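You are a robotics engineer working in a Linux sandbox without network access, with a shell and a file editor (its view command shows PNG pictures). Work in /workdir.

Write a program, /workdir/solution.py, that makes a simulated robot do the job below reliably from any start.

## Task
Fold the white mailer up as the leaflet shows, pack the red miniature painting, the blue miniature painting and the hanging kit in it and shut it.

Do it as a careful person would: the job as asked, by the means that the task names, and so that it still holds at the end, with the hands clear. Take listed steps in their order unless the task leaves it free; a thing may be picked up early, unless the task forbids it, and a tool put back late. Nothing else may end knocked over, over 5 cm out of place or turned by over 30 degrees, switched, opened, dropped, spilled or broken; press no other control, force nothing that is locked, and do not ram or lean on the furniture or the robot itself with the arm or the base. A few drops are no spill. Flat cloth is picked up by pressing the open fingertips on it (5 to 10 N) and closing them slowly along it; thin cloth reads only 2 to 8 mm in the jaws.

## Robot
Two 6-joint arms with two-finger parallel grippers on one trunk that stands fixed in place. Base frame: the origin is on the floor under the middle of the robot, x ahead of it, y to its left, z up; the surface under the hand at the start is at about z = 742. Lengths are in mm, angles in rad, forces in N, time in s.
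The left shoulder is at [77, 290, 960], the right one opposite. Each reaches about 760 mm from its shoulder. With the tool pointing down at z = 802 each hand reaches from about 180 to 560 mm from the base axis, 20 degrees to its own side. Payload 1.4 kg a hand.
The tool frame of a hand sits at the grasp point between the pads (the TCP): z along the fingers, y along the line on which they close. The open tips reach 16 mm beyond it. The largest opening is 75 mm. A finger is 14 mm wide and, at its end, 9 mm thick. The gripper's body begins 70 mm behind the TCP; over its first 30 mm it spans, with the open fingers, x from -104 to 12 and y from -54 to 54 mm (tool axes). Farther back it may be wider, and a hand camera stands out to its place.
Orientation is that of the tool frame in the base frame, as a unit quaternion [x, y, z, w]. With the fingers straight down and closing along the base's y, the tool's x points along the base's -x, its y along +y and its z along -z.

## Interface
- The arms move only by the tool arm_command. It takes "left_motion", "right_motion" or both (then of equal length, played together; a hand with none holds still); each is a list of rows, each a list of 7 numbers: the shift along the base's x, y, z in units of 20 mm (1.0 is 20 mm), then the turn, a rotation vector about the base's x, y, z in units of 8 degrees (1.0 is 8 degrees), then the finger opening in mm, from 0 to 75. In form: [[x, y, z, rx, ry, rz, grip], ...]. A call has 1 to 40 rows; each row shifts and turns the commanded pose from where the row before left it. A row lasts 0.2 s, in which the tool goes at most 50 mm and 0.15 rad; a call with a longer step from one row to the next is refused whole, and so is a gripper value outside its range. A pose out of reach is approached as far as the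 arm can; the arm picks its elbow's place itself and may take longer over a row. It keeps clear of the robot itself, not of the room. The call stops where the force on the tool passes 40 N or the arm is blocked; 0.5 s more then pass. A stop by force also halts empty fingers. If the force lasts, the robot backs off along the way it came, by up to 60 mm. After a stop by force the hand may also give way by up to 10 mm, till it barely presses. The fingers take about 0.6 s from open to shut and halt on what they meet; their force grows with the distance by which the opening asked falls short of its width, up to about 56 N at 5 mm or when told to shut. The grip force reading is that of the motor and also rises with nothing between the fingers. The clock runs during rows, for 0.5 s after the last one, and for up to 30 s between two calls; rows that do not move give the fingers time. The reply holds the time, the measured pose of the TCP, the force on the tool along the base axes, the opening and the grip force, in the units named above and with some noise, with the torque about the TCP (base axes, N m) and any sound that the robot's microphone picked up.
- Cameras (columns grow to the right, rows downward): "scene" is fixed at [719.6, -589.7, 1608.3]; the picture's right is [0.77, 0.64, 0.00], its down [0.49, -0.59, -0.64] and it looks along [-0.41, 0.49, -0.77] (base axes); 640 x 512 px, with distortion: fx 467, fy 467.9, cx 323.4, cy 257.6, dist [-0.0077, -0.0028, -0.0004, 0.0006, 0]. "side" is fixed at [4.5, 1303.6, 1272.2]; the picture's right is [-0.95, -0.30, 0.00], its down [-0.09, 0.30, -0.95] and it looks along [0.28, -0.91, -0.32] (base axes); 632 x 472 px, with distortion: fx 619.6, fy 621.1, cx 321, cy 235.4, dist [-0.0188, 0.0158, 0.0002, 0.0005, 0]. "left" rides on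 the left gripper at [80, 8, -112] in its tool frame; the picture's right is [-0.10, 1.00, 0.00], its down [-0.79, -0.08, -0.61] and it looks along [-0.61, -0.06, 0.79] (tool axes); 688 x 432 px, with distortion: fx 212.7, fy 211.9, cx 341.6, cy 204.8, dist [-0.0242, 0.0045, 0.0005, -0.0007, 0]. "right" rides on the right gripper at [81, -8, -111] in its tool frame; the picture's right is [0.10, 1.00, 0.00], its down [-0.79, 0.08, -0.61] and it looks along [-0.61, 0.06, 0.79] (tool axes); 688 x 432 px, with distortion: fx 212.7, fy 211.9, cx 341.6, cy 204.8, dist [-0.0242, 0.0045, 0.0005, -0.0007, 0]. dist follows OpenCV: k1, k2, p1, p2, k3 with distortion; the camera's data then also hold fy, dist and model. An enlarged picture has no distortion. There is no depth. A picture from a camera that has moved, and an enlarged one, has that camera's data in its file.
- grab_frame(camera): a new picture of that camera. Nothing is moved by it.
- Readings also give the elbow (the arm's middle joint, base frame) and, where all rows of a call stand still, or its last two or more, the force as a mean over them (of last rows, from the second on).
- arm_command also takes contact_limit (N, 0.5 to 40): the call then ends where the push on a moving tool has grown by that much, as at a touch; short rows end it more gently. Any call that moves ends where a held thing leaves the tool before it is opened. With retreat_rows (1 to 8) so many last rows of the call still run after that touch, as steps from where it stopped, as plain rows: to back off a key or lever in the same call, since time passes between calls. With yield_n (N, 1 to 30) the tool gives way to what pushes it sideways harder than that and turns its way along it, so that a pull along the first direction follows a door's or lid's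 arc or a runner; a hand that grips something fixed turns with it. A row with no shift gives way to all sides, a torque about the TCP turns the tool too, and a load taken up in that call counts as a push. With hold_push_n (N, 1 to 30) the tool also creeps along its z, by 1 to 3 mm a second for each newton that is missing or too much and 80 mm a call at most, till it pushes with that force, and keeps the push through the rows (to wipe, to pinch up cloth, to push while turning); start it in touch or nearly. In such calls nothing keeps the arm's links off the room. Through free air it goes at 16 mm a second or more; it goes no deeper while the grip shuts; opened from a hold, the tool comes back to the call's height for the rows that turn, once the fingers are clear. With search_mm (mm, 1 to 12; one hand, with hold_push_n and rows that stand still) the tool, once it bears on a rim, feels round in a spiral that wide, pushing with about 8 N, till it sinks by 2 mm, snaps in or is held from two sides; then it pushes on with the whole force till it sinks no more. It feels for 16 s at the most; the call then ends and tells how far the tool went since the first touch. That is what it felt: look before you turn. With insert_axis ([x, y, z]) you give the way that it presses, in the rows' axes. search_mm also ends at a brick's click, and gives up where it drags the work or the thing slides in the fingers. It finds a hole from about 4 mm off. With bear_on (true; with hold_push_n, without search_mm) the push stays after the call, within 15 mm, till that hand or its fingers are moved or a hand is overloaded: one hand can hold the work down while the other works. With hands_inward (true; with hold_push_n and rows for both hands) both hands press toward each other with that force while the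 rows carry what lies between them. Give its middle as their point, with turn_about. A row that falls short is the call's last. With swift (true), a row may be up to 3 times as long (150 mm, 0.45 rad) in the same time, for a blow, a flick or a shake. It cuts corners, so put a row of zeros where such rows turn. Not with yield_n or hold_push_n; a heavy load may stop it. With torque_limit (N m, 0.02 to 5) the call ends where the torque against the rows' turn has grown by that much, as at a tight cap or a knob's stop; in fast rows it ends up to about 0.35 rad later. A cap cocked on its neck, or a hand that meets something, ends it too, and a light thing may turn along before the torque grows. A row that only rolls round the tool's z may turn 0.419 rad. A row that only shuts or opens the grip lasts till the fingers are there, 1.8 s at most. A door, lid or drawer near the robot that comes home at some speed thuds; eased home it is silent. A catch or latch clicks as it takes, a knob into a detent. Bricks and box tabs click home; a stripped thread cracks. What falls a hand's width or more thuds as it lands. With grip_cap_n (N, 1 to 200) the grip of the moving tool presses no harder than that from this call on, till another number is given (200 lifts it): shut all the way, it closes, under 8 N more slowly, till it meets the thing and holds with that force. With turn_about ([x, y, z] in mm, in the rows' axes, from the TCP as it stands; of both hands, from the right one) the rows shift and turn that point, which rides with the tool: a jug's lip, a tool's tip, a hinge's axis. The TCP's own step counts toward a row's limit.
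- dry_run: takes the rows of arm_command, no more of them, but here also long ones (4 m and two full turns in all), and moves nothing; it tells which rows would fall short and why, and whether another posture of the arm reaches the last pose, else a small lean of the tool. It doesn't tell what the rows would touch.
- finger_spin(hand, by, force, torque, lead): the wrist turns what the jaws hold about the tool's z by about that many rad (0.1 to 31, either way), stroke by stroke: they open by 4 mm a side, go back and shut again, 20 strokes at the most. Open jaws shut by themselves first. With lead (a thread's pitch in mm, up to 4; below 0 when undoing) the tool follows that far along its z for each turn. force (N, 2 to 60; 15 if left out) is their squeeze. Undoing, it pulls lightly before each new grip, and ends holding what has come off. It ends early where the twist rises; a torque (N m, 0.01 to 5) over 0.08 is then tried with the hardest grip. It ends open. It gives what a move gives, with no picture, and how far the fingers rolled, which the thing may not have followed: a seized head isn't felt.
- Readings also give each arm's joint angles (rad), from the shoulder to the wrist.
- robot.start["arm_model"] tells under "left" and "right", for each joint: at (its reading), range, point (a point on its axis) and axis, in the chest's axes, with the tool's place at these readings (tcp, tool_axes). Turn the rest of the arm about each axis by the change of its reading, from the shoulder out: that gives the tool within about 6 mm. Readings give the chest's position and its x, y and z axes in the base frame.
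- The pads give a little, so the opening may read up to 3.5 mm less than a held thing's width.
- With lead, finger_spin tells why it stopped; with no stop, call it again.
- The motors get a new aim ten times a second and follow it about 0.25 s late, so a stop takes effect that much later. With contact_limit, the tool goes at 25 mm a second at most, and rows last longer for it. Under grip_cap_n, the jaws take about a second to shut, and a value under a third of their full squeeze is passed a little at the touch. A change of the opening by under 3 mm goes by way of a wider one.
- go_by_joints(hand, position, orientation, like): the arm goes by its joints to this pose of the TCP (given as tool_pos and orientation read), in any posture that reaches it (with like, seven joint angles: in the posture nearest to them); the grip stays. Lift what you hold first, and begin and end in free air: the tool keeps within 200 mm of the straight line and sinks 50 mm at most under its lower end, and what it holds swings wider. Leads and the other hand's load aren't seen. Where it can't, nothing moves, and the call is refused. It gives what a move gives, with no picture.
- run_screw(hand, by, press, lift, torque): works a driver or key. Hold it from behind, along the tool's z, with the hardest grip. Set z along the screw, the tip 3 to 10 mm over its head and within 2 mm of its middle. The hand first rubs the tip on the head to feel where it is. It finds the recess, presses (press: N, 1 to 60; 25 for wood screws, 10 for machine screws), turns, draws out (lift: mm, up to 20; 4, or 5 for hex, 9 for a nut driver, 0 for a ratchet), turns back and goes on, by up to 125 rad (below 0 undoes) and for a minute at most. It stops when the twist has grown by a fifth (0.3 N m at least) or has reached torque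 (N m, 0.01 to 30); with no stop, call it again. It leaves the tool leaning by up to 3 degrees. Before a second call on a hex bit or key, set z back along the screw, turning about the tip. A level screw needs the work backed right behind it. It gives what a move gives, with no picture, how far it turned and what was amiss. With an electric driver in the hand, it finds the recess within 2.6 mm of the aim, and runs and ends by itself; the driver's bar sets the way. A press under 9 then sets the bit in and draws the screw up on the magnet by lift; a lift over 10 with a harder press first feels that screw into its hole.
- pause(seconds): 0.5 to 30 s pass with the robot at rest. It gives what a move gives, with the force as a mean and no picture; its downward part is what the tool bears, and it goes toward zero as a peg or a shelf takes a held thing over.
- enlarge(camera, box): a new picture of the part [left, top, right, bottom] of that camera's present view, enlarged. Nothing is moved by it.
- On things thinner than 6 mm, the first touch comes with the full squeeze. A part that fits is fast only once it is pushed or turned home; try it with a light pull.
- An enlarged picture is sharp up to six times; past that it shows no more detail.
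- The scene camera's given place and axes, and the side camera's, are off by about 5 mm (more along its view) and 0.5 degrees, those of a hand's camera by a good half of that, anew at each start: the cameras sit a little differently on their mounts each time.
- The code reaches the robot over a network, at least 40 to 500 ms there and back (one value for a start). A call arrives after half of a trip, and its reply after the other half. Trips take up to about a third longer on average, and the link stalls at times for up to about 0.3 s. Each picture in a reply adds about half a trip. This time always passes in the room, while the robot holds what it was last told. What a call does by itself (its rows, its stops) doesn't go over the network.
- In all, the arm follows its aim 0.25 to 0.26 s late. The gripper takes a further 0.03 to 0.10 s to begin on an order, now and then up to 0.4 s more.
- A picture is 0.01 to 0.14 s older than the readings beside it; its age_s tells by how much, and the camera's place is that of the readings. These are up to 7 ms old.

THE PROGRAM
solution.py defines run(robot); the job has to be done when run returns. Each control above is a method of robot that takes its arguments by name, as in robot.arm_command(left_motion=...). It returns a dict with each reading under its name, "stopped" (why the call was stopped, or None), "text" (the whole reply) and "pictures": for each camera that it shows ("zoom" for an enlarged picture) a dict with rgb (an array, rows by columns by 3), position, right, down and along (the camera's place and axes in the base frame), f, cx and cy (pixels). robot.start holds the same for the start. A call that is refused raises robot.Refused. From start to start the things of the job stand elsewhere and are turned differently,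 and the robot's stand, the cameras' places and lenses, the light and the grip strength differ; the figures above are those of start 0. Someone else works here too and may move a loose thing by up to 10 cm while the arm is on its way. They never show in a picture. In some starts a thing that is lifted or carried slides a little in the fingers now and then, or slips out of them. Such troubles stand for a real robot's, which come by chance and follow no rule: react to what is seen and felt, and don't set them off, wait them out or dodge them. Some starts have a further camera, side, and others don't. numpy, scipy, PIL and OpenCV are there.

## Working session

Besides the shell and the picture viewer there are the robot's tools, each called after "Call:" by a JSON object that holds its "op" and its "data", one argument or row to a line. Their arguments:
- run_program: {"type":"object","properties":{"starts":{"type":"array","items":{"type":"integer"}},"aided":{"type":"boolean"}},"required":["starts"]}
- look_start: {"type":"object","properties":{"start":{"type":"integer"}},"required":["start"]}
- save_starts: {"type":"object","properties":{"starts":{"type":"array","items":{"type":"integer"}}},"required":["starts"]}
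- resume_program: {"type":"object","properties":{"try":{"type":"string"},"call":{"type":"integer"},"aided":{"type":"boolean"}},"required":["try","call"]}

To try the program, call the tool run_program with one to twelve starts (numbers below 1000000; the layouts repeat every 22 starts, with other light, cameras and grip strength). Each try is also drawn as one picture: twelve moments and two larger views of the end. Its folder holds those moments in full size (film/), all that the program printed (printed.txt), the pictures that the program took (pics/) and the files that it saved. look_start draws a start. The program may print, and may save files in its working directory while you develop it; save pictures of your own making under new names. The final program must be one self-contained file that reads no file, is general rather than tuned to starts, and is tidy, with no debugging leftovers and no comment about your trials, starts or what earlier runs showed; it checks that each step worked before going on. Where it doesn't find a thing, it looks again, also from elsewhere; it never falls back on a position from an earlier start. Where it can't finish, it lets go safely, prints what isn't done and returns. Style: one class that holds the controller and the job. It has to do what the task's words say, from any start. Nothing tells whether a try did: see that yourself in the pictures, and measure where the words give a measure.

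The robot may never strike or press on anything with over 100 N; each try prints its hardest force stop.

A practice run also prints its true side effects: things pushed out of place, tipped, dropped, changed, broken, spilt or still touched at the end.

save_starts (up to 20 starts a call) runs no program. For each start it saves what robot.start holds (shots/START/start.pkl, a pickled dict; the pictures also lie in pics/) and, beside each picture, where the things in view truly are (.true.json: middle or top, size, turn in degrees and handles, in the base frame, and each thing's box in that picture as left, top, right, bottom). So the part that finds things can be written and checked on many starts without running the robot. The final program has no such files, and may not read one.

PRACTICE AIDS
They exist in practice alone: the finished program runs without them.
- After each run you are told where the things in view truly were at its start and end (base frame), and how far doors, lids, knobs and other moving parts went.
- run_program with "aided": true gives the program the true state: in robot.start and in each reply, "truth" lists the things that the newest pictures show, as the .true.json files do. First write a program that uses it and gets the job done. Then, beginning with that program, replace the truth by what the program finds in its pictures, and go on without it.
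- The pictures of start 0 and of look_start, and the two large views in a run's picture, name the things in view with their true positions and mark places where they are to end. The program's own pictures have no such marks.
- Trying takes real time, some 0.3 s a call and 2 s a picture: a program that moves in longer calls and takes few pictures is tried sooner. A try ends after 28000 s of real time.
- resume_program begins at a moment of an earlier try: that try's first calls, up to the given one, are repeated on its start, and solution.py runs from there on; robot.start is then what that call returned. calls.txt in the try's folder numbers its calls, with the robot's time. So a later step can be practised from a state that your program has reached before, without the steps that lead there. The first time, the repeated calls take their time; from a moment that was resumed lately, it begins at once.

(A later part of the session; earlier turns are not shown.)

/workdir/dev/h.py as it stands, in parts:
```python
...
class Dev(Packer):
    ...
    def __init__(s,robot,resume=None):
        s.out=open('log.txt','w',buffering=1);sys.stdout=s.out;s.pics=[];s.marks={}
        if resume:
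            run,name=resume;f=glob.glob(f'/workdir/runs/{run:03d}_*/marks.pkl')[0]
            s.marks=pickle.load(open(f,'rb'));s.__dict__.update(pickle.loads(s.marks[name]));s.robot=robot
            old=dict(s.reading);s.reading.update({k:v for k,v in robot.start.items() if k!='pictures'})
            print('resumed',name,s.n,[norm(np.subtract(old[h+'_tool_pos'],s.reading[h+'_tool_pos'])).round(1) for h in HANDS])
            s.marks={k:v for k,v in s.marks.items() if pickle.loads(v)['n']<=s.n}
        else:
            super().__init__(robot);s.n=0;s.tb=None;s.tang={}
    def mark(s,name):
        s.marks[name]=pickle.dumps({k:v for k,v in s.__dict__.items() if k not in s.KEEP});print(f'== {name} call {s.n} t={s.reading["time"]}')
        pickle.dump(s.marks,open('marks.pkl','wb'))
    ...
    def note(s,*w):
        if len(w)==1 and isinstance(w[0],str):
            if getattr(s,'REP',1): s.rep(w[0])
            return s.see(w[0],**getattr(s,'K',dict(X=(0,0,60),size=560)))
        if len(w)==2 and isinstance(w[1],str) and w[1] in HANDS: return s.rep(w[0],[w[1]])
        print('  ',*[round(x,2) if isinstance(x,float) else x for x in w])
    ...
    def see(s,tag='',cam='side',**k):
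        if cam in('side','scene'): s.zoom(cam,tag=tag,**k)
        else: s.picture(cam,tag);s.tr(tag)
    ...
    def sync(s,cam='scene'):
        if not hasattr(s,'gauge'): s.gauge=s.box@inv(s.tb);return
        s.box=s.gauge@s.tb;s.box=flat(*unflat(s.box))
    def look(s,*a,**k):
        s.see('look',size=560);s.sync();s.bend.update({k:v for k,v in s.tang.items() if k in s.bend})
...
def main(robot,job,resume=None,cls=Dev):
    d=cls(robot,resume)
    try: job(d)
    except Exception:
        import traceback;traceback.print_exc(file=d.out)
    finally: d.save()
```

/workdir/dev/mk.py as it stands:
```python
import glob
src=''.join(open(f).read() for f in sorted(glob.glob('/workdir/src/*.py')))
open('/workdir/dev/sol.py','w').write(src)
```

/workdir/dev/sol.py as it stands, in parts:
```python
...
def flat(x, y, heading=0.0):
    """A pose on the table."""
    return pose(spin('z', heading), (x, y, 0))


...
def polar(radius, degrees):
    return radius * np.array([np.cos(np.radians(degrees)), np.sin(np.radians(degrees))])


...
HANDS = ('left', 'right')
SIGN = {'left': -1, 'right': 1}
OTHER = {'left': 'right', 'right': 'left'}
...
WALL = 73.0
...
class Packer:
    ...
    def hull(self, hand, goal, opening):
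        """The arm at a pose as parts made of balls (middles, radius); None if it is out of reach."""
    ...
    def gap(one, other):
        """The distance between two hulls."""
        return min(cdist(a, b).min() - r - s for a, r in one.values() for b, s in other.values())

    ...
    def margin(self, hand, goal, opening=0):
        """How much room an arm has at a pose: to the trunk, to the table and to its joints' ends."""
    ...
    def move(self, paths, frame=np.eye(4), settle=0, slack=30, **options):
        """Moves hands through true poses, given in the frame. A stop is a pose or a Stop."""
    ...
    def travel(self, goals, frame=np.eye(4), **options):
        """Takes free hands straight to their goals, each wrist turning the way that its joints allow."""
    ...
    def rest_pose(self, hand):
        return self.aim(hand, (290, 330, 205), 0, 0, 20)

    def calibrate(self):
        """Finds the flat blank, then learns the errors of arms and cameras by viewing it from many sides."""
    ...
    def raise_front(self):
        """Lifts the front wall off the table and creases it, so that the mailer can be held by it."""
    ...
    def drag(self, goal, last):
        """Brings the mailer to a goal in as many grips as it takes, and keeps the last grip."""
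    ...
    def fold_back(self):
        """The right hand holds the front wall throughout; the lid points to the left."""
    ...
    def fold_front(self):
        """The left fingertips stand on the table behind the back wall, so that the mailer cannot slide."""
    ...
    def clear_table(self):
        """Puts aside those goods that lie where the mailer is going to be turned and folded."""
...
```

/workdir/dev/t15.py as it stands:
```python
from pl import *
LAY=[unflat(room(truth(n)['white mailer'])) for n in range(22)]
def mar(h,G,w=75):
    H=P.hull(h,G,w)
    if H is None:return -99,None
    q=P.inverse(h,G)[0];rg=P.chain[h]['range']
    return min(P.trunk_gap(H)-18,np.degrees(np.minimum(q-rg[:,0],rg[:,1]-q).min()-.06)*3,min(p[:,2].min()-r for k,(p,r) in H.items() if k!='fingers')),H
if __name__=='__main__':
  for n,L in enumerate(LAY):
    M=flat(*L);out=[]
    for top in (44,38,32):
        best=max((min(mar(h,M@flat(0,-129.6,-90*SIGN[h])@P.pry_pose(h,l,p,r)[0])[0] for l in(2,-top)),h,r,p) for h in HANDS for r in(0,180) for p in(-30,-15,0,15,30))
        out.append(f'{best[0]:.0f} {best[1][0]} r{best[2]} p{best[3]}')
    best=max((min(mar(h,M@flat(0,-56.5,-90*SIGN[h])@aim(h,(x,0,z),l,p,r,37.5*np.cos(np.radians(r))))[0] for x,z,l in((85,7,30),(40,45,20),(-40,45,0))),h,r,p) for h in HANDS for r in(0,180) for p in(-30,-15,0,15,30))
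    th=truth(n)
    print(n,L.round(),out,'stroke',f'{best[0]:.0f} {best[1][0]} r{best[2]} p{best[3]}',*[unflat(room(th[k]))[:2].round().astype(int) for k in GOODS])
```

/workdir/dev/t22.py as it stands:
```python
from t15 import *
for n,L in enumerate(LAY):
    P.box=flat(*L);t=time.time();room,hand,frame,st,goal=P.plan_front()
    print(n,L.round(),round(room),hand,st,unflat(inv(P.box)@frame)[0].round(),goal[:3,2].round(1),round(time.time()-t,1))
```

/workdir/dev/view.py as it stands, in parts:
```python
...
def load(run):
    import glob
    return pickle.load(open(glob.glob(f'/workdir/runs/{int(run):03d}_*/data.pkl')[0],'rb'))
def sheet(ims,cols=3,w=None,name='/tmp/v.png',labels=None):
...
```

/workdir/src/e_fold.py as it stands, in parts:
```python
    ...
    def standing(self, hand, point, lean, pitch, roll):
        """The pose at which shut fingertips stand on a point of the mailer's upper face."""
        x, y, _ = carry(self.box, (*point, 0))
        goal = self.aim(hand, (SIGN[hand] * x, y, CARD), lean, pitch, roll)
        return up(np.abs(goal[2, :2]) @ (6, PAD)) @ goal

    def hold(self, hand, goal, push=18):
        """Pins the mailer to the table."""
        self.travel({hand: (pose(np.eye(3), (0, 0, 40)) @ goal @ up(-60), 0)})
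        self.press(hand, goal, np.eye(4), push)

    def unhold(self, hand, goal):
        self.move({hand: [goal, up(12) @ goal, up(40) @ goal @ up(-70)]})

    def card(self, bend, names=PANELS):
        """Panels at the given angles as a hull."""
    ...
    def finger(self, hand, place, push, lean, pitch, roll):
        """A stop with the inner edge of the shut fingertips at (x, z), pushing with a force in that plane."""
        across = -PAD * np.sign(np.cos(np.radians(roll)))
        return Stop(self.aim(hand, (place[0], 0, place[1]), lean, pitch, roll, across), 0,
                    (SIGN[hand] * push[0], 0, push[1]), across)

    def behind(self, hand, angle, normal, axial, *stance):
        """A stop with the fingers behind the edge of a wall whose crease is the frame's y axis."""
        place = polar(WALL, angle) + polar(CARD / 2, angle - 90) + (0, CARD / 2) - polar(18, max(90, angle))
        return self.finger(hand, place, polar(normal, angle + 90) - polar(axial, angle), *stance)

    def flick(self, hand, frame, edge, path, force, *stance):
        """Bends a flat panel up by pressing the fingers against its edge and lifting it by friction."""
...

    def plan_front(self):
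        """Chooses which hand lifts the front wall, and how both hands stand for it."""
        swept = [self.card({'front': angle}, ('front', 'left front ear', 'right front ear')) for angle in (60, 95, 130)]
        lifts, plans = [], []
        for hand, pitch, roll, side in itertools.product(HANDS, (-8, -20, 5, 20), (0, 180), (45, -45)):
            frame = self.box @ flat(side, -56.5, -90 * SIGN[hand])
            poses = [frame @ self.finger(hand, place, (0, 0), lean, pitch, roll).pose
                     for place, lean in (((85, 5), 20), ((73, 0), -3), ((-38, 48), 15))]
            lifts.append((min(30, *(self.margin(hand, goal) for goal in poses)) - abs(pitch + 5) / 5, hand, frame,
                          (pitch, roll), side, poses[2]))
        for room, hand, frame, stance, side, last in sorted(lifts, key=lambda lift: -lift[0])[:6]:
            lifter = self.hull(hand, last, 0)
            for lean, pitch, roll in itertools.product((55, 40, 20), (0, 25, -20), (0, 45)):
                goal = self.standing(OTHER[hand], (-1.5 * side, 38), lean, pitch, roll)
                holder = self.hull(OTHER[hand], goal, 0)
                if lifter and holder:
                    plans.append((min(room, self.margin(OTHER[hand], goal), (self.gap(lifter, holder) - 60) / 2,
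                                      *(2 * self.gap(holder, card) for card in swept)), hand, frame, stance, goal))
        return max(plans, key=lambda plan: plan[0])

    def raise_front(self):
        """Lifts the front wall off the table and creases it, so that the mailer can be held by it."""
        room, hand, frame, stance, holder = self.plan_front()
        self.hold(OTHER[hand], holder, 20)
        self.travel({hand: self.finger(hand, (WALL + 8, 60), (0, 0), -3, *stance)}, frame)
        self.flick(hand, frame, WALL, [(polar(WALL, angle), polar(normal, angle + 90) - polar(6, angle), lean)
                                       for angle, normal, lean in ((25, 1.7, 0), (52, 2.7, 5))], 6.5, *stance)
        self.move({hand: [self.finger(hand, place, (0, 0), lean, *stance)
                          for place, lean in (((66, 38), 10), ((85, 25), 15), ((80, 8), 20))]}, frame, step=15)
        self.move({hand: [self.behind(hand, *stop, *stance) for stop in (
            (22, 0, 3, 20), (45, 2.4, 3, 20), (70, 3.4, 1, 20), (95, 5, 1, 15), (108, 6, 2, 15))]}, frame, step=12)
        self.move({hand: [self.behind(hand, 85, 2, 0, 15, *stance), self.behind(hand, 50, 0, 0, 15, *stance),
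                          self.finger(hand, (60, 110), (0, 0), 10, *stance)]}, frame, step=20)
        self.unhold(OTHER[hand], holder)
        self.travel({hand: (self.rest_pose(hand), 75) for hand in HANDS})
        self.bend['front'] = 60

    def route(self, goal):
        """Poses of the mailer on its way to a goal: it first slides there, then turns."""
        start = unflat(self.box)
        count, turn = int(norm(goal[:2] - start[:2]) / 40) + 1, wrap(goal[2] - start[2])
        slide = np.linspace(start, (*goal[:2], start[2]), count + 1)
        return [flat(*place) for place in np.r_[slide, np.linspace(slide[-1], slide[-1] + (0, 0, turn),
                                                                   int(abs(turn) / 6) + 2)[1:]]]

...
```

```bash
cd /workdir; python3 - <<'E'
s=open('dev/h.py').read()
s=s.replace("super().__init__(robot);s.n=0;","super().__init__(robot);s.cams=list(robot.start['pictures']);s.n=0;")
s=s.replace("        if cam in('side','scene'): s.zoom","        if cam=='side' and 'side' not in getattr(s,'cams',['side']): cam='scene'\n        if cam in('side','scene'): s.zoom")
open('dev/h.py','w').write(s)
E
cat > solution.py <<'E'
import sys; sys.path.insert(0,'/workdir/dev')
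from h import *
def run(robot): main(robot,job)
def job(d):
    d.calibrate();d.sync();d.mark('cal');d.REP=0
    d.travel({h:d.rest_pose(h) for h in HANDS})
    d.clear_table();d.look();d.mark('clear')
    d.raise_front();d.look();d.mark('front')
    d.drag((150,400,90),('right',30,0));d.note('station');d.mark('station')
    d.fold_back();d.mark('B')
    d.fold_front();d.mark('F')
E
```

```text
(no output)
```

Call:
{"op": "run_program", "data": {
  "starts": [9,16],
  "aided": true
}}

```text
start 9: the program ran to its end; ended at 241 s after 142 calls; force stops 0; side effects: none; picture: runs/045_start9/film.png
truly, at the start (base frame, mm): white mailer middle [394.0, -39.0, 743.0], turned -98.0 degrees; red miniature painting middle [301.0, 309.0, 750.0], turned -129.0 degrees; white mailer inside top [398.0, -40.0, 745.0], turned -98.0 degrees; blue miniature painting middle [515.0, 248.0, 750.0], turned 117.0 degrees; hanging kit middle [322.0, -480.0, 750.0], turned 164.0 degrees; white mailer right front ear middle [288.0, -140.0, 743.0], turned to -0.0 degrees (shut 90.0, open 0.0); white mailer left inner wall middle [424.0, 168.0, 743.0], turned to 0.0 degrees (shut 90.0, open 0.0); white mailer left wall top middle [418.0, 129.0, 743.0], turned to 0.0 degrees (shut 90.0, open 0.0); white mailer right outer wall middle [376.0, -168.0, 743.0], turned to -0.0 degrees (shut 90.0, open 0.0); white mailer left front ear middle [320.0, 88.0, 743.0], turned to -0.0 degrees (shut 90.0, open 0.0); white mailer left outer wall middle [413.0, 90.0, 743.0], turned to -0.0 degrees (shut 90.0, open 0.0); white mailer right wall top middle [371.0, -207.0, 743.0], turned to 0.0 degrees (shut 90.0, open 0.0); white mailer front wall middle [303.0, -26.0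, 743.0], turned to 0.0 degrees (shut 90.0, open 0.0); white mailer right inner wall middle [365.0, -246.0, 743.0], turned to 0.0 degrees (shut 90.0, open 0.0); white mailer right back ear middle [469.0, -166.0, 743.0], turned to 0.0 degrees (shut 90.0, open 0.0); white mailer left back ear middle [501.0, 62.0, 743.0], turned to 0.0 degrees (shut 90.0, open 0.0)
truly, at the end (base frame, mm): white mailer middle [404.0, -37.0, 743.0], turned -103.0 degrees; red miniature painting middle [345.0, 400.0, 750.0], turned 161.0 degrees; white mailer inside top [408.0, -38.0, 745.0], turned -103.0 degrees; blue miniature painting middle [466.0, 403.0, 750.0], turned 161.0 degrees; hanging kit middle [362.0, -531.0, 750.0], turned -159.0 degrees; white mailer right inner wall middle [356.0, -240.0, 744.0], turned to -0.0 degrees (shut 90.0, open 0.0); white mailer right wall top middle [365.0, -202.0, 744.0], turned to -0.0 degrees (shut 90.0, open 0.0); white mailer right outer wall middle [374.0, -163.0, 744.0], turned to 0.0 degrees (shut 90.0, open 0.0); white mailer right front ear middle [288.0, -128.0, 744.0], turned to -0.0 degrees (shut 90.0, open 0.0); white mailer right back ear middle [466.0, -170.0, 744.0], turned to 0.1 degrees (shut 90.0, open 0.0); white mailer left inner wall middle [452.0, 167.0, 744.0], turned to -0.1 degrees (shut 90.0, open 0.0); white mailer left front ear middle [341.0, 96.0, 744.0], turned to 0.1 degrees (shut 90.0, open 0.0); white mailer left wall top middle [443.0, 128.0, 744.0], turned to -0.1 degrees (shut 90.0, open 0.0); white mailer right lid wing middle [558.0, -185.0, 744.0], turned to 0.1 degrees (shut 90.0, open 0.0); white mailer left outer wall middle [434.0, 90.0, 744.0], turned to 0.1 degrees (shut 90.0, open 0.0); white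 mailer front wall middle [314.0, -16.0, 744.0], turned to 0.2 degrees (shut 90.0, open 0.0)
truly, parts that move: white mailer right front ear turns from 90 (shut) to 0 (open) degrees: -0 at the start, -0 to -0 on the way, -0 at the end; white mailer left inner wall turns from 90 (shut) to 0 (open) degrees: 0 at the start, -0.1 to 0 on the way, -0.1 at the end; white mailer left wall top turns from 90 (shut) to 0 (open) degrees: 0 at the start, -0.1 to 0 on the way, -0.1 at the end; white mailer right outer wall turns from 90 (shut) to 0 (open) degrees: -0 at the start, -0 to -0 on the way, 0 at the end; white mailer left front ear turns from 90 (shut) to 0 (open) degrees: -0 at the start, -0 to 0.1 on the way, 0.1 at the end; white mailer left outer wall turns from 90 (shut) to 0 (open) degrees: -0 at the start, -0 to 0.1 on the way, 0.1 at the end; white mailer right wall top turns from 90 (shut) to 0 (open) degrees: 0 at the start, 0 to 0 on the way, -0 at the end; white mailer front wall turns from 90 (shut) to 0 (open) degrees: 0 at the start, 0 to 0.2 on the way, 0.2 at the end

start 16: the program ran to its end; ended at 271 s after 139 calls; force stops 0; side effects: none; picture: runs/045_start16/film.png
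truly, at the start (base frame, mm): white mailer middle [402.0, -49.0, 743.0], turned -135.0 degrees; red miniature painting middle [449.0, 318.0, 750.0], turned -33.0 degrees; white mailer inside top [405.0, -52.0, 745.0], turned -135.0 degrees; blue miniature painting middle [315.0, 251.0, 750.0], turned 2.0 degrees; hanging kit middle [384.0, -348.0, 750.0], turned 81.0 degrees; white mailer right outer wall middle [310.0, -140.0, 743.0], turned to -0.0 degrees (shut 90.0, open 0.0); white mailer right wall top middle [281.0, -168.0, 743.0], turned to 0.0 degrees (shut 90.0, open 0.0); white mailer right front ear middle [256.0, -64.0, 743.0], turned to -0.0 degrees (shut 90.0, open 0.0); white mailer right inner wall middle [253.0, -195.0, 743.0], turned to 0.0 degrees (shut 90.0, open 0.0); white mailer right back ear middle [384.0, -195.0, 743.0], turned to 0.0 degrees (shut 90.0, open 0.0); white mailer left front ear middle [420.0, 97.0, 743.0], turned to -0.0 degrees (shut 90.0, open 0.0); white mailer front wall middle [337.0, 17.0, 743.0], turned to 0.0 degrees (shut 90.0, open 0.0); white mailer back wall middle [468.0, -115.0, 743.0], turned to -0.0 degrees (shut 90.0, open 0.0); white mailer left wall top middle [523.0, 70.0, 743.0], turned to 0.0 degrees (shut 90.0, open 0.0); white mailer right lid wing middle [453.0, -256.0, 743.0], turned to 0.0 degrees (shut 90.0, open 0.0); white mailer left outer wall middle [495.0, 42.0, 743.0], turned to -0.0 degrees (shut 90.0, open 0.0)
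truly, at the end (base frame, mm): white mailer middle [412.0, -52.0, 743.0], turned -141.0 degrees; red miniature painting middle [359.0, 397.0, 750.0], turned -20.0 degrees; white mailer inside top [415.0, -55.0, 745.0], turned -141.0 degrees; blue miniature painting middle [478.0, 396.0, 750.0], turned -20.0 degrees; hanging kit middle [351.0, -539.0, 750.0], turned 19.0 degrees; white mailer right back ear middle [380.0, -196.0, 744.0], turned to 0.2 degrees (shut 90.0, open 0.0); white mailer right lid wing middle [443.0, -264.0, 744.0], turned to 0.1 degrees (shut 90.0, open 0.0); white mailer right inner wall middle [249.0, -183.0, 744.0], turned to -0.0 degrees (shut 90.0, open 0.0); white mailer right wall top middle [280.0, -159.0, 744.0], turned to -0.0 degrees (shut 90.0, open 0.0); white mailer right outer wall middle [311.0, -134.0, 744.0], turned to 0.0 degrees (shut 90.0, open 0.0); white mailer lid middle [528.0, -196.0, 744.0], turned to 0.1 degrees (shut 90.0, open 0.0); white mailer back wall middle [471.0, -125.0, 743.0], turned to -0.0 degrees (shut 90.0, open 0.0); white mailer left front ear middle [445.0, 91.0, 744.0], turned to 0.0 degrees (shut 90.0, open 0.0); white mailer right front ear middle [265.0, -53.0, 744.0], turned to 0.1 degrees (shut 90.0, open 0.0); white mailer tuck flap middle [583.0, -264.0, 744.0], turned to -0.0 degrees (shut 90.0, open 0.0); white mailer front wall middle [354.0, 20.0, 744.0], turned to 0.0 degrees (shut 90.0, open 0.0)
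truly, parts that move: white mailer right outer wall turns from 90 (shut) to 0 (open) degrees: -0 at the start, -0 to 1.5 on the way, 0 at the end; white mailer right wall top turns from 90 (shut) to 0 (open) degrees: 0 at the start, 0 to 0 on the way, -0 at the end; white mailer right front ear turns from 90 (shut) to 0 (open) degrees: -0 at the start, -0 to 0.1 on the way, 0.1 at the end; white mailer right inner wall turns from 90 (shut) to 0 (open) degrees: 0 at the start, 0 to 0 on the way, -0 at the end; white mailer right back ear turns from 90 (shut) to 0 (open) degrees: 0 at the start, 0 to 0.2 on the way, 0.2 at the end; white mailer left front ear turns from 90 (shut) to 0 (open) degrees: -0 at the start, -0 to -0 on the way, 0 at the end; white mailer front wall turns from 90 (shut) to 0 (open) degrees: 0 at the start, 0 to 15.9 on the way, 0 at the end; white mailer back wall turns from 90 (shut) to 0 (open) degrees: -0 at the start, -0 to 7 on the way, -0 at the end
```

```bash
cd /workdir; K=2 N=40 ./v | cut -c1-150
```

```text
/workdir/runs/045_start16
   calibrated 18 [2.7 1.5 2.4 2.  2.2 2.2 2.3 1.7 0.9 1.4 2.2 1.7 1.7 1.4 1.3 1.5 1.8 2.5] [ 0.  -0.1 -0.1  0.2  0.1 -0. ] [ 0.  -0.1 -0.1  0.2  0.   
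== cal call 30 t=60.8
   spotted red miniature painting [-323.2  440.4   57. ] 0.44
   spotted blue miniature painting [-254.5  306.6   91.8] 1.34
   spotted hanging kit [344.  379.6  -8.1] 0.62
    #34 look | dM [ 0.  0. -0.] 
== clear call 83 t=137.6
    #35 look | dM [-4.9  9.2 -6. ] 
== front call 99 t=182.7
   drag ('right', -15, 180) 18 28
    #36 look | dM [0. 0. 0.] 
   drag ('right', -15, 180) 18 28
    #37 look | dM [0. 0. 0.] 
   drag ('right', -15, 180) 18 28
    #38 look | dM [0. 0. 0.] 
   drag ('right', -15, 180) 18 28
    #39 look | dM [0. 0. 0.] 
   drag ('right', -15, 180) 18 28
    #40 look | dM [0. 0. 0.] 
Traceback (most recent call last):
  File "/workdir/dev/h.py", line 75, in main
    try: job(d)
         ~~~^^^
  File "solution.py", line 9, in job
    d.drag((150,400,90),('right',30,0));d.note('station');d.mark('station')
    ~~~~~~^^^^^^^^^^^^^^^^^^^^^^^^^^^^^
  File "/workdir/dev/sol.py", line 773, in drag
    raise RuntimeError('the mailer could not be turned')
RuntimeError: the mailer could not be turned
/workdir/runs/045_start9
   calibrated 18 [1.8 2.2 3.5 2.7 1.1 1.8 3.4 2.9 1.9 1.1 2.3 2.4 2.2 1.7 1.7 2.4 3.1 2.4] [ 0.1 -0.1 -0.   0.2  0.1  0.1] [-0.1  0.   0.2 -0.2 -0.1 -
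== cal call 30 t=53.7
   spotted red miniature painting [-308.6  302.7  140.2] 0.65
   spotted blue miniature painting [-242.7  517.9   26.9] 1.53
   spotted hanging kit [483.  311.1  73.7] 0.9
    #34 look | dM [ 0. -0.  0.] 
== clear call 84 t=125.3
   !! 97 None ["left hand out of reach, approached as far as the arm can: row 9 (row 9: the arm would meet the robot's body; short by 9.0 mm and 0.035
    #35 look | dM [-3.4  9.6 -5. ] 
== front call 102 t=168.1
   drag ('right', 15, 180) 15 22
    #36 look | dM [ 0.  0. -0.] 
   drag ('right', 15, 180) 15 22
    #37 look | dM [ 0.  0. -0.] 
   drag ('right', 15, 180) 15 22
    #38 look | dM [ 0.  0. -0.] 
   drag ('right', 15, 180) 15 22
    #39 look | dM [ 0.  0. -0.] 
   drag ('right', 15, 180) 15 22
    #40 look | dM [ 0.  0. -0.] 
Traceback (most recent call last):
  File "/workdir/dev/h.py", line 75, in main
    try: job(d)
         ~~~^^^
  File "solution.py", line 9, in job
    d.drag((150,400,90),('right',30,0));d.note('station');d.mark('station')
    ~~~~~~^^^^^^^^^^^^^^^^^^^^^^^^^^^^^
  File "/workdir/dev/sol.py", line 773, in drag
    raise RuntimeError('the mailer could not be turned')
RuntimeError: the mailer could not be turned
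```

```bash
cd /workdir; python3 - <<'E'
s=open('/workdir/src/e_fold.py').read()
a=s.index('    def plan_front(self):');b=s.index('    def route(self, goal):')
s=s[:a]+'''    def plan_front(self):
        """Chooses which hand lifts the front wall, and how both hands stand for it."""
        swept = [self.card({'front': angle}, ('front', 'left front ear', 'right front ear')) for angle in (60, 90, 120)]
        lifts, plans = [], []
        for hand, pitch, roll, side in itertools.product(HANDS, (-8, -20, 5, 20), (0, 180), (1, -1)):
            frames = [self.box @ flat(side * x, -56.5, -90 * SIGN[hand]) for x in (-26, 60)]
            poses = [frames[stage] @ self.finger(hand, place, (0, 0), lean, pitch, roll).pose for stage, place, lean in
                     ((0, (81, 5), -3), (0, (25, 55), 5), (1, (85, 10), 8), (1, (-38, 48), 15))]
            room = min(30, *(self.margin(hand, goal) for goal in poses)) - abs(pitch + 5) / 5
            lifts.append((room, hand, frames, (pitch, roll), side, poses[1::2]))
        for room, hand, frames, stance, side, poses in sorted(lifts, key=lambda lift: -lift[0])[:6]:
            lifters = [self.hull(hand, goal, 0) for goal in poses]
            for lean, pitch, roll in itertools.product((55, 40, 20), (0, 25, -20), (0, 45)):
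                goal = self.standing(OTHER[hand], (-42 * side, 22), lean, pitch, roll)
                holder = self.hull(OTHER[hand], goal, 0)
                if all(lifters) and holder:
                    gaps = [(self.gap(holder, lifter) - 45) / 2 for lifter in lifters]
                    gaps += [2 * self.gap(holder, card) for card in swept]
                    plans.append((min(room, self.margin(OTHER[hand], goal), *gaps), hand, frames, stance, goal))
        return max(plans, key=lambda plan: plan[0])

    def raise_front(self):
        """Lifts the front wall off the table and creases it, so that the mailer can be held by it."""
        room, hand, frames, stance, holder = self.plan_front()

        def at(x, z, lean):
            return self.finger(hand, (x, z), (0, 0), lean, *stance)

        self.note('plan', room, hand, stance)
        self.hold(OTHER[hand], holder, 24)
        self.travel({hand: at(WALL + 8, 60, -3)}, frames[0])
        self.flick(hand, frames[0], WALL, [(polar(WALL, angle), polar(normal, angle + 90) - polar(6, angle), lean)
                                           for angle, normal, lean in ((25, 1.7, 0), (52, 2.7, 5))], 6.5, *stance)
        self.note('flicked')
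        self.move({hand: [at(66, 38, 5), at(85, 25, 8)]}, frames[0], step=15)
        self.move({hand: [at(85, 25, 8), at(82, 8, 8)]}, frames[1], step=20)
        self.move({hand: [self.behind(hand, *stop, *stance) for stop in (
            (22, 0, 3, 8), (45, 2.4, 3, 10), (70, 3.4, 1, 12), (95, 5, 1, 15), (108, 6, 2, 15))]}, frames[1], step=12)
        self.note('stroked')
        self.move({hand: [self.behind(hand, 85, 2, 0, 15, *stance), self.behind(hand, 50, 0, 0, 12, *stance),
                          at(60, 110, 8)]}, frames[1], step=20)
        self.unhold(OTHER[hand], holder)
        self.travel({hand: (self.rest_pose(hand), 75) for hand in HANDS})
        self.bend['front'] = 55

'''+s[b:]
open('/workdir/src/e_fold.py','w').write(s)
E
cd dev; python3 mk.py; sed -i 's/unflat(inv(P.box)@frame)\[0\]/unflat(inv(P.box)@frame[1])[0]/' t22.py; python3 t22.py | awk '{printf "%s | ", $0} NR%2==0{print ""}' | tr -s ' '; cd ..; cat > solution.py <<'E'
import sys; sys.path.insert(0,'/workdir/dev')
from h import *
def run(robot): main(robot,job,('045_start16','clear'))
def job(d):
    d.REP=1;d.raise_front();d.look();d.mark('front');d.REP=0
    assert d.tang['front']>30
    d.drag((150,400,90),('right',30,0));d.note('station');d.mark('station')
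    d.fold_back();d.mark('B')
    d.fold_front();d.mark('F')
E
sed -i "s|f=glob.glob(f'/workdir/runs/{run:03d}_\*/marks.pkl')\[0\]|f=glob.glob(f'/workdir/runs/{run:03d}_*/marks.pkl' if isinstance(run,int) else f'/workdir/runs/{run}*/marks.pkl')[0]|" dev/h.py; sed -i "s|return pickle.load(open(glob.glob(f'/workdir/runs/{int(run):03d}_\*/data.pkl')\[0\],'rb'))|return pickle.load(open(glob.glob(f'/workdir/runs/{run}/data.pkl' if '_' in str(run) else f'/workdir/runs/{int(run):03d}_*/data.pkl')[0],'rb'))|" dev/view.py; sed -i 's|r=$(ls -d /workdir/runs/$(printf %03d $R)_\*)|r=$(ls -d /workdir/runs/${R}* \| head -1)|; s|view.py $((10#$n))|view.py $(basename $r)|' v
```

```text
0 [ 20. 410. -65.] 26 left (-20, 0) -60.0 [-0.6 0.4 -0.7] 7.8 | 1 [-16. 373. -11.] -11 left (20, 180) -60.0 [-0.8 -0.3 -0.5] 6.0 | 
2 [ 37. 421. 39.] 23 right (-20, 0) 60.0 [ 0.6 0. -0.8] 7.3 | 3 [122. 451. 98.] 16 right (20, 0) -60.0 [ 0.6 0. -0.8] 9.1 | 
4 [ 7. 469. 1.] 4 right (-8, 180) 60.0 [ 0.8 0. -0.6] 6.7 | 5 [175. 412. 73.] 23 right (-8, 0) 60.0 [ 0.6 0.4 -0.7] 9.3 | 
6 [ 86. 425. 3.] 14 right (-8, 180) 60.0 [ 0.8 -0.3 -0.5] 6.8 | 7 [ 31. 417. -56.] 25 left (-20, 0) -60.0 [-0.6 0.4 -0.7] 7.5 | 
8 [-11. 463. -49.] 24 left (-20, 0) -60.0 [-0.6 0. -0.8] 7.3 | 9 [ 39. 394. -8.] 8 left (-20, 180) -60.0 [-0.8 0. -0.6] 4.5 | 
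10 [-164. 415. -41.] 24 left (-20, 0) -60.0 [-0.6 0. -0.8] 6.2 | 11 [-12. 418. -14.] 15 left (-20, 180) -60.0 [-0.6 -0.3 -0.7] 3.9 | 
12 [ 36. 367. 144.] 9 right (5, 0) -60.0 [ 0.7 0.4 -0.5] 5.0 | 13 [ 42. 454. -50.] 21 left (-8, 0) -60.0 [-0.6 0. -0.8] 4.3 | 
14 [-118. 402. 82.] 15 right (5, 0) 60.0 [ 0.8 0. -0.6] 4.5 | 15 [ 68. 415. 22.] 21 right (-20, 0) 60.0 [ 0.6 0. -0.8] 3.8 | 
16 [ 49. 402. -45.] 24 left (-20, 0) -60.0 [-0.6 0. -0.8] 3.8 | 17 [-80. 456. 61.] 22 right (-8, 0) 60.0 [ 0.6 0. -0.8] 4.8 | 
18 [ -9. 413. 5.] 16 right (-20, 180) 60.0 [ 0.6 -0.3 -0.7] 3.2 | 19 [ 56. 489. -34.] 19 left (-8, 0) -60.0 [-0.6 0. -0.8] 4.4 | 
20 [ 53. 463. -29.] 18 left (-8, 0) -60.0 [-0.6 0. -0.8] 3.9 | 21 [ 56. 391. 14.] 13 right (-20, 0) 60.0 [ 0.8 0. -0.6] 3.7 | 
```

Call:
{"op": "resume_program", "data": {
  "try": "045_start16",
  "call": 83,
  "aided": true
}}

```text
start 16: the program ran to its end; ended at 296 s after 81 calls; force stops 0; side effects: none; picture: runs/046_start16/film.png
truly, at the start (base frame, mm): white mailer middle [402.0, -49.0, 743.0], turned -135.0 degrees; red miniature painting middle [449.0, 318.0, 750.0], turned -33.0 degrees; white mailer inside top [405.0, -52.0, 745.0], turned -135.0 degrees; blue miniature painting middle [315.0, 251.0, 750.0], turned 2.0 degrees; hanging kit middle [384.0, -348.0, 750.0], turned 81.0 degrees; white mailer right outer wall middle [310.0, -140.0, 743.0], turned to -0.0 degrees (shut 90.0, open 0.0); white mailer right wall top middle [281.0, -168.0, 743.0], turned to 0.0 degrees (shut 90.0, open 0.0); white mailer right front ear middle [256.0, -64.0, 743.0], turned to -0.0 degrees (shut 90.0, open 0.0); white mailer right inner wall middle [253.0, -195.0, 743.0], turned to 0.0 degrees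 (shut 90.0, open 0.0); white mailer right back ear middle [384.0, -195.0, 743.0], turned to 0.0 degrees (shut 90.0, open 0.0); white mailer left front ear middle [420.0, 97.0, 743.0], turned to -0.0 degrees (shut 90.0, open 0.0); white mailer front wall middle [337.0, 17.0, 743.0], turned to 0.0 degrees (shut 90.0, open 0.0); white mailer back wall middle [468.0, -115.0, 743.0], turned to -0.0 degrees (shut 90.0, open 0.0); white mailer left wall top middle [523.0, 70.0, 743.0], turned to 0.0 degrees (shut 90.0, open 0.0); white mailer right lid wing middle [453.0, -256.0, 743.0], turned to 0.0 degrees (shut 90.0, open 0.0); white mailer left outer wall middle [495.0, 42.0, 743.0], turned to -0.0 degrees (shut 90.0, open 0.0)
truly, at the end (base frame, mm): white mailer middle [408.0, -155.0, 743.0], turned -2.0 degrees; red miniature painting middle [360.0, 397.0, 750.0], turned -20.0 degrees; white mailer inside top [408.0, -151.0, 745.0], turned -2.0 degrees; blue miniature painting middle [478.0, 397.0, 750.0], turned -20.0 degrees; hanging kit middle [351.0, -540.0, 750.0], turned 19.0 degrees; white mailer back wall middle [411.0, -86.0, 778.0], turned to 70.0 degrees (shut 90.0, open 0.0); white mailer lid middle [412.0, -55.0, 864.0], turned to -0.2 degrees (shut 90.0, open 0.0); white mailer front wall middle [406.0, -219.0, 779.0], turned to 78.0 degrees (shut 90.0, open 0.0); white mailer left back ear middle [295.0, -83.0, 776.0], turned to -0.7 degrees (shut 90.0, open 0.0); white mailer right back ear middle [526.0, -90.0, 776.0], turned to -0.7 degrees (shut 90.0, open 0.0); white mailer right front ear middle [521.0, -223.0, 778.0], turned to -0.7 degrees (shut 90.0, open 0.0); white mailer left lid wing middle [302.0, -52.0, 863.0], turned to 0.2 degrees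 (shut 90.0, open 0.0); white mailer left outer wall middle [278.0, -151.0, 744.0], turned to 0.0 degrees (shut 90.0, open 0.0); white mailer right lid wing middle [521.0, -59.0, 863.0], turned to 0.8 degrees (shut 90.0, open 0.0); white mailer right outer wall middle [538.0, -159.0, 744.0], turned to 0.0 degrees (shut 90.0, open 0.0); white mailer left front ear middle [291.0, -216.0, 778.0], turned to -0.7 degrees (shut 90.0, open 0.0)
truly, parts that move: white mailer right outer wall turns from 90 (shut) to 0 (open) degrees: -0 at the start, -0 to 0.7 on the way, 0 at the end; white mailer right wall top turns from 90 (shut) to 0 (open) degrees: 0 at the start, 0 to 0 on the way, 0 at the end; white mailer right front ear turns from 90 (shut) to 0 (open) degrees: -0 at the start, -8.3 to -0 on the way, -0.7 at the end; white mailer right inner wall turns from 90 (shut) to 0 (open) degrees: 0 at the start, 0 to 0 on the way, -0 at the end; white mailer right back ear turns from 90 (shut) to 0 (open) degrees: 0 at the start, -8.2 to 0.8 on the way, -0.7 at the end; white mailer left front ear turns from 90 (shut) to 0 (open) degrees: -0 at the start, -8.3 to 0.6 on the way, -0.7 at the end; white mailer front wall turns from 90 (shut) to 0 (open) degrees: 0 at the start, 0 to 141.5 on the way, 78 at the end; white mailer back wall turns from 90 (shut) to 0 (open) degrees: -0 at the start, -0 to 141.1 on the way, 70 at the end
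```

```bash
cd /workdir; ./v all 6 280 | cut -c1-170
```

```text
/workdir/runs/046_start16
resumed clear 83 [np.float64(0.4), np.float64(0.8)]
   plan 24.01 left (-20, 0)
[162] flicked l:[  22.2 -119.7   45.9] e[  5.7 -46.4 -18.9] F[ 1.1 -6.7 -2. ] w0.0 r:[44.  24.4  1. ] e[-55.  -14.   61.2] F[-0.4 -0.3 20.5] w0.0
    #0 flicked F=36 | dM [-0.7  0.7 -1. ] 
[170] stroked l:[-61.4 -41.3  53.2] e[  7.2 -13.6   4.3] F[ 1.4 -6.3  3.3] w0.0 r:[44.  24.6  1.1] e[-54.9 -13.8  61.3] F[-0.2  0.1 21.2] w0.0
    #1 stroked F=112 | dM [-1.4  1.4 -1. ] 
    #2 look lfe=-1 F=50 | dM [-0.7  0.7 -1. ] 
== front call 102 t=179.4
   drag ('right', 0, 180) 19 27
   !! 103 None ['right hand out of reach, approached as far as the arm can: row 8 (row 8: the arm would meet the other arm; short by 14.0 mm and 0.035 rad)']
    #3 look lfe=-1 F=57 | dM [  9.1 -13.1  -1.9] 
   drag ('right', 30, 0) 11 11
    #4 station lfe=-1 F=68 | dM [  0.5 -10.6  -0.2] tilt1
== station call 118 t=220.6
    #5 rolled lfe=-1 F=1 B=103 | dM [ 1.8 58.4 -0.2] tilt103
    #6 down lfe=-1 F=92 B=41 | dM [ 2.5 -9.6 -1.2] 
    #7 over rbe=-8 lfe=-1 F=34 B=141 lbe=-8 | dM [  2.5 -13.6  -1.2] 
    #8 back set lfe=-1 F=34 B=74 | dM [  2.5 -13.6  -1.2] 
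== B call 140 t=262.1
    #9 free lfe=-1 F=49 B=69 | dM [ 0.5 -3.6 -3.2] 
    #10 60 lfe=-1 F=49 B=69 | dM [ 0.5 -2.6 -3.2] 
    #11 78 lfe=-1 F=71 B=69 | dM [ 0.6 -0.6 -3.2] 
    #12 97 lfe=-1 F=90 B=70 | dM [ 1.6 -0.6 -2.2] tilt1
    #13 120 lfe=-1 F=108 B=70 | dM [ 1.6  0.4 -2.2] 
    #14 145 rfe=-1 lfe=-1 F=136 B=70 | dM [ 1.6  0.4 -2.2] 
    #15 168 rfe=-8 lfe=-8 F=142 B=70 | dM [ 1.6  0.4 -2.2] 
    #16 front set F=78 B=70 | dM [ 1.6 -0.6 -2.2] 
== F call 164 t=295.6
```

```bash
cd /workdir; ls; ls dev src; wc -l src/*.py; cat solution.py
```

```text
dev
pics
runs
shots
solution.py
src
start0
summ.py
v
dev:
__pycache__
cal33.pkl
cal37.pkl
card.py
col.py
dry.pkl
dry.py
geo.py
h.py
lib.py
mk.py
outl.py
pl.py
rect.py
rig.py
sol.py
t1.py
t10.py
t11.py
t12.py
t13.py
t14.py
t15.py
t16.py
t17.py
t18.py
t19.py
t2.py
t20.py
t21.py
t22.py
t3.py
t4.py
t5.py
t6.py
t7.py
t8.py
t9.py
view.py

src:
a_head.py
b_ctl.py
c_eye.py
d_cal.py
e_fold.py
e_goods.py
  126 src/a_head.py
  255 src/b_ctl.py
  198 src/c_eye.py
   34 src/d_cal.py
  214 src/e_fold.py
   74 src/e_goods.py
  901 total
import sys; sys.path.insert(0,'/workdir/dev')
from h import *
def run(robot): main(robot,job,('045_start16','clear'))
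def job(d):
    d.REP=1;d.raise_front();d.look();d.mark('front');d.REP=0
    assert d.tang['front']>30
    d.drag((150,400,90),('right',30,0));d.note('station');d.mark('station')
    d.fold_back();d.mark('B')
    d.fold_front();d.mark('F')
```

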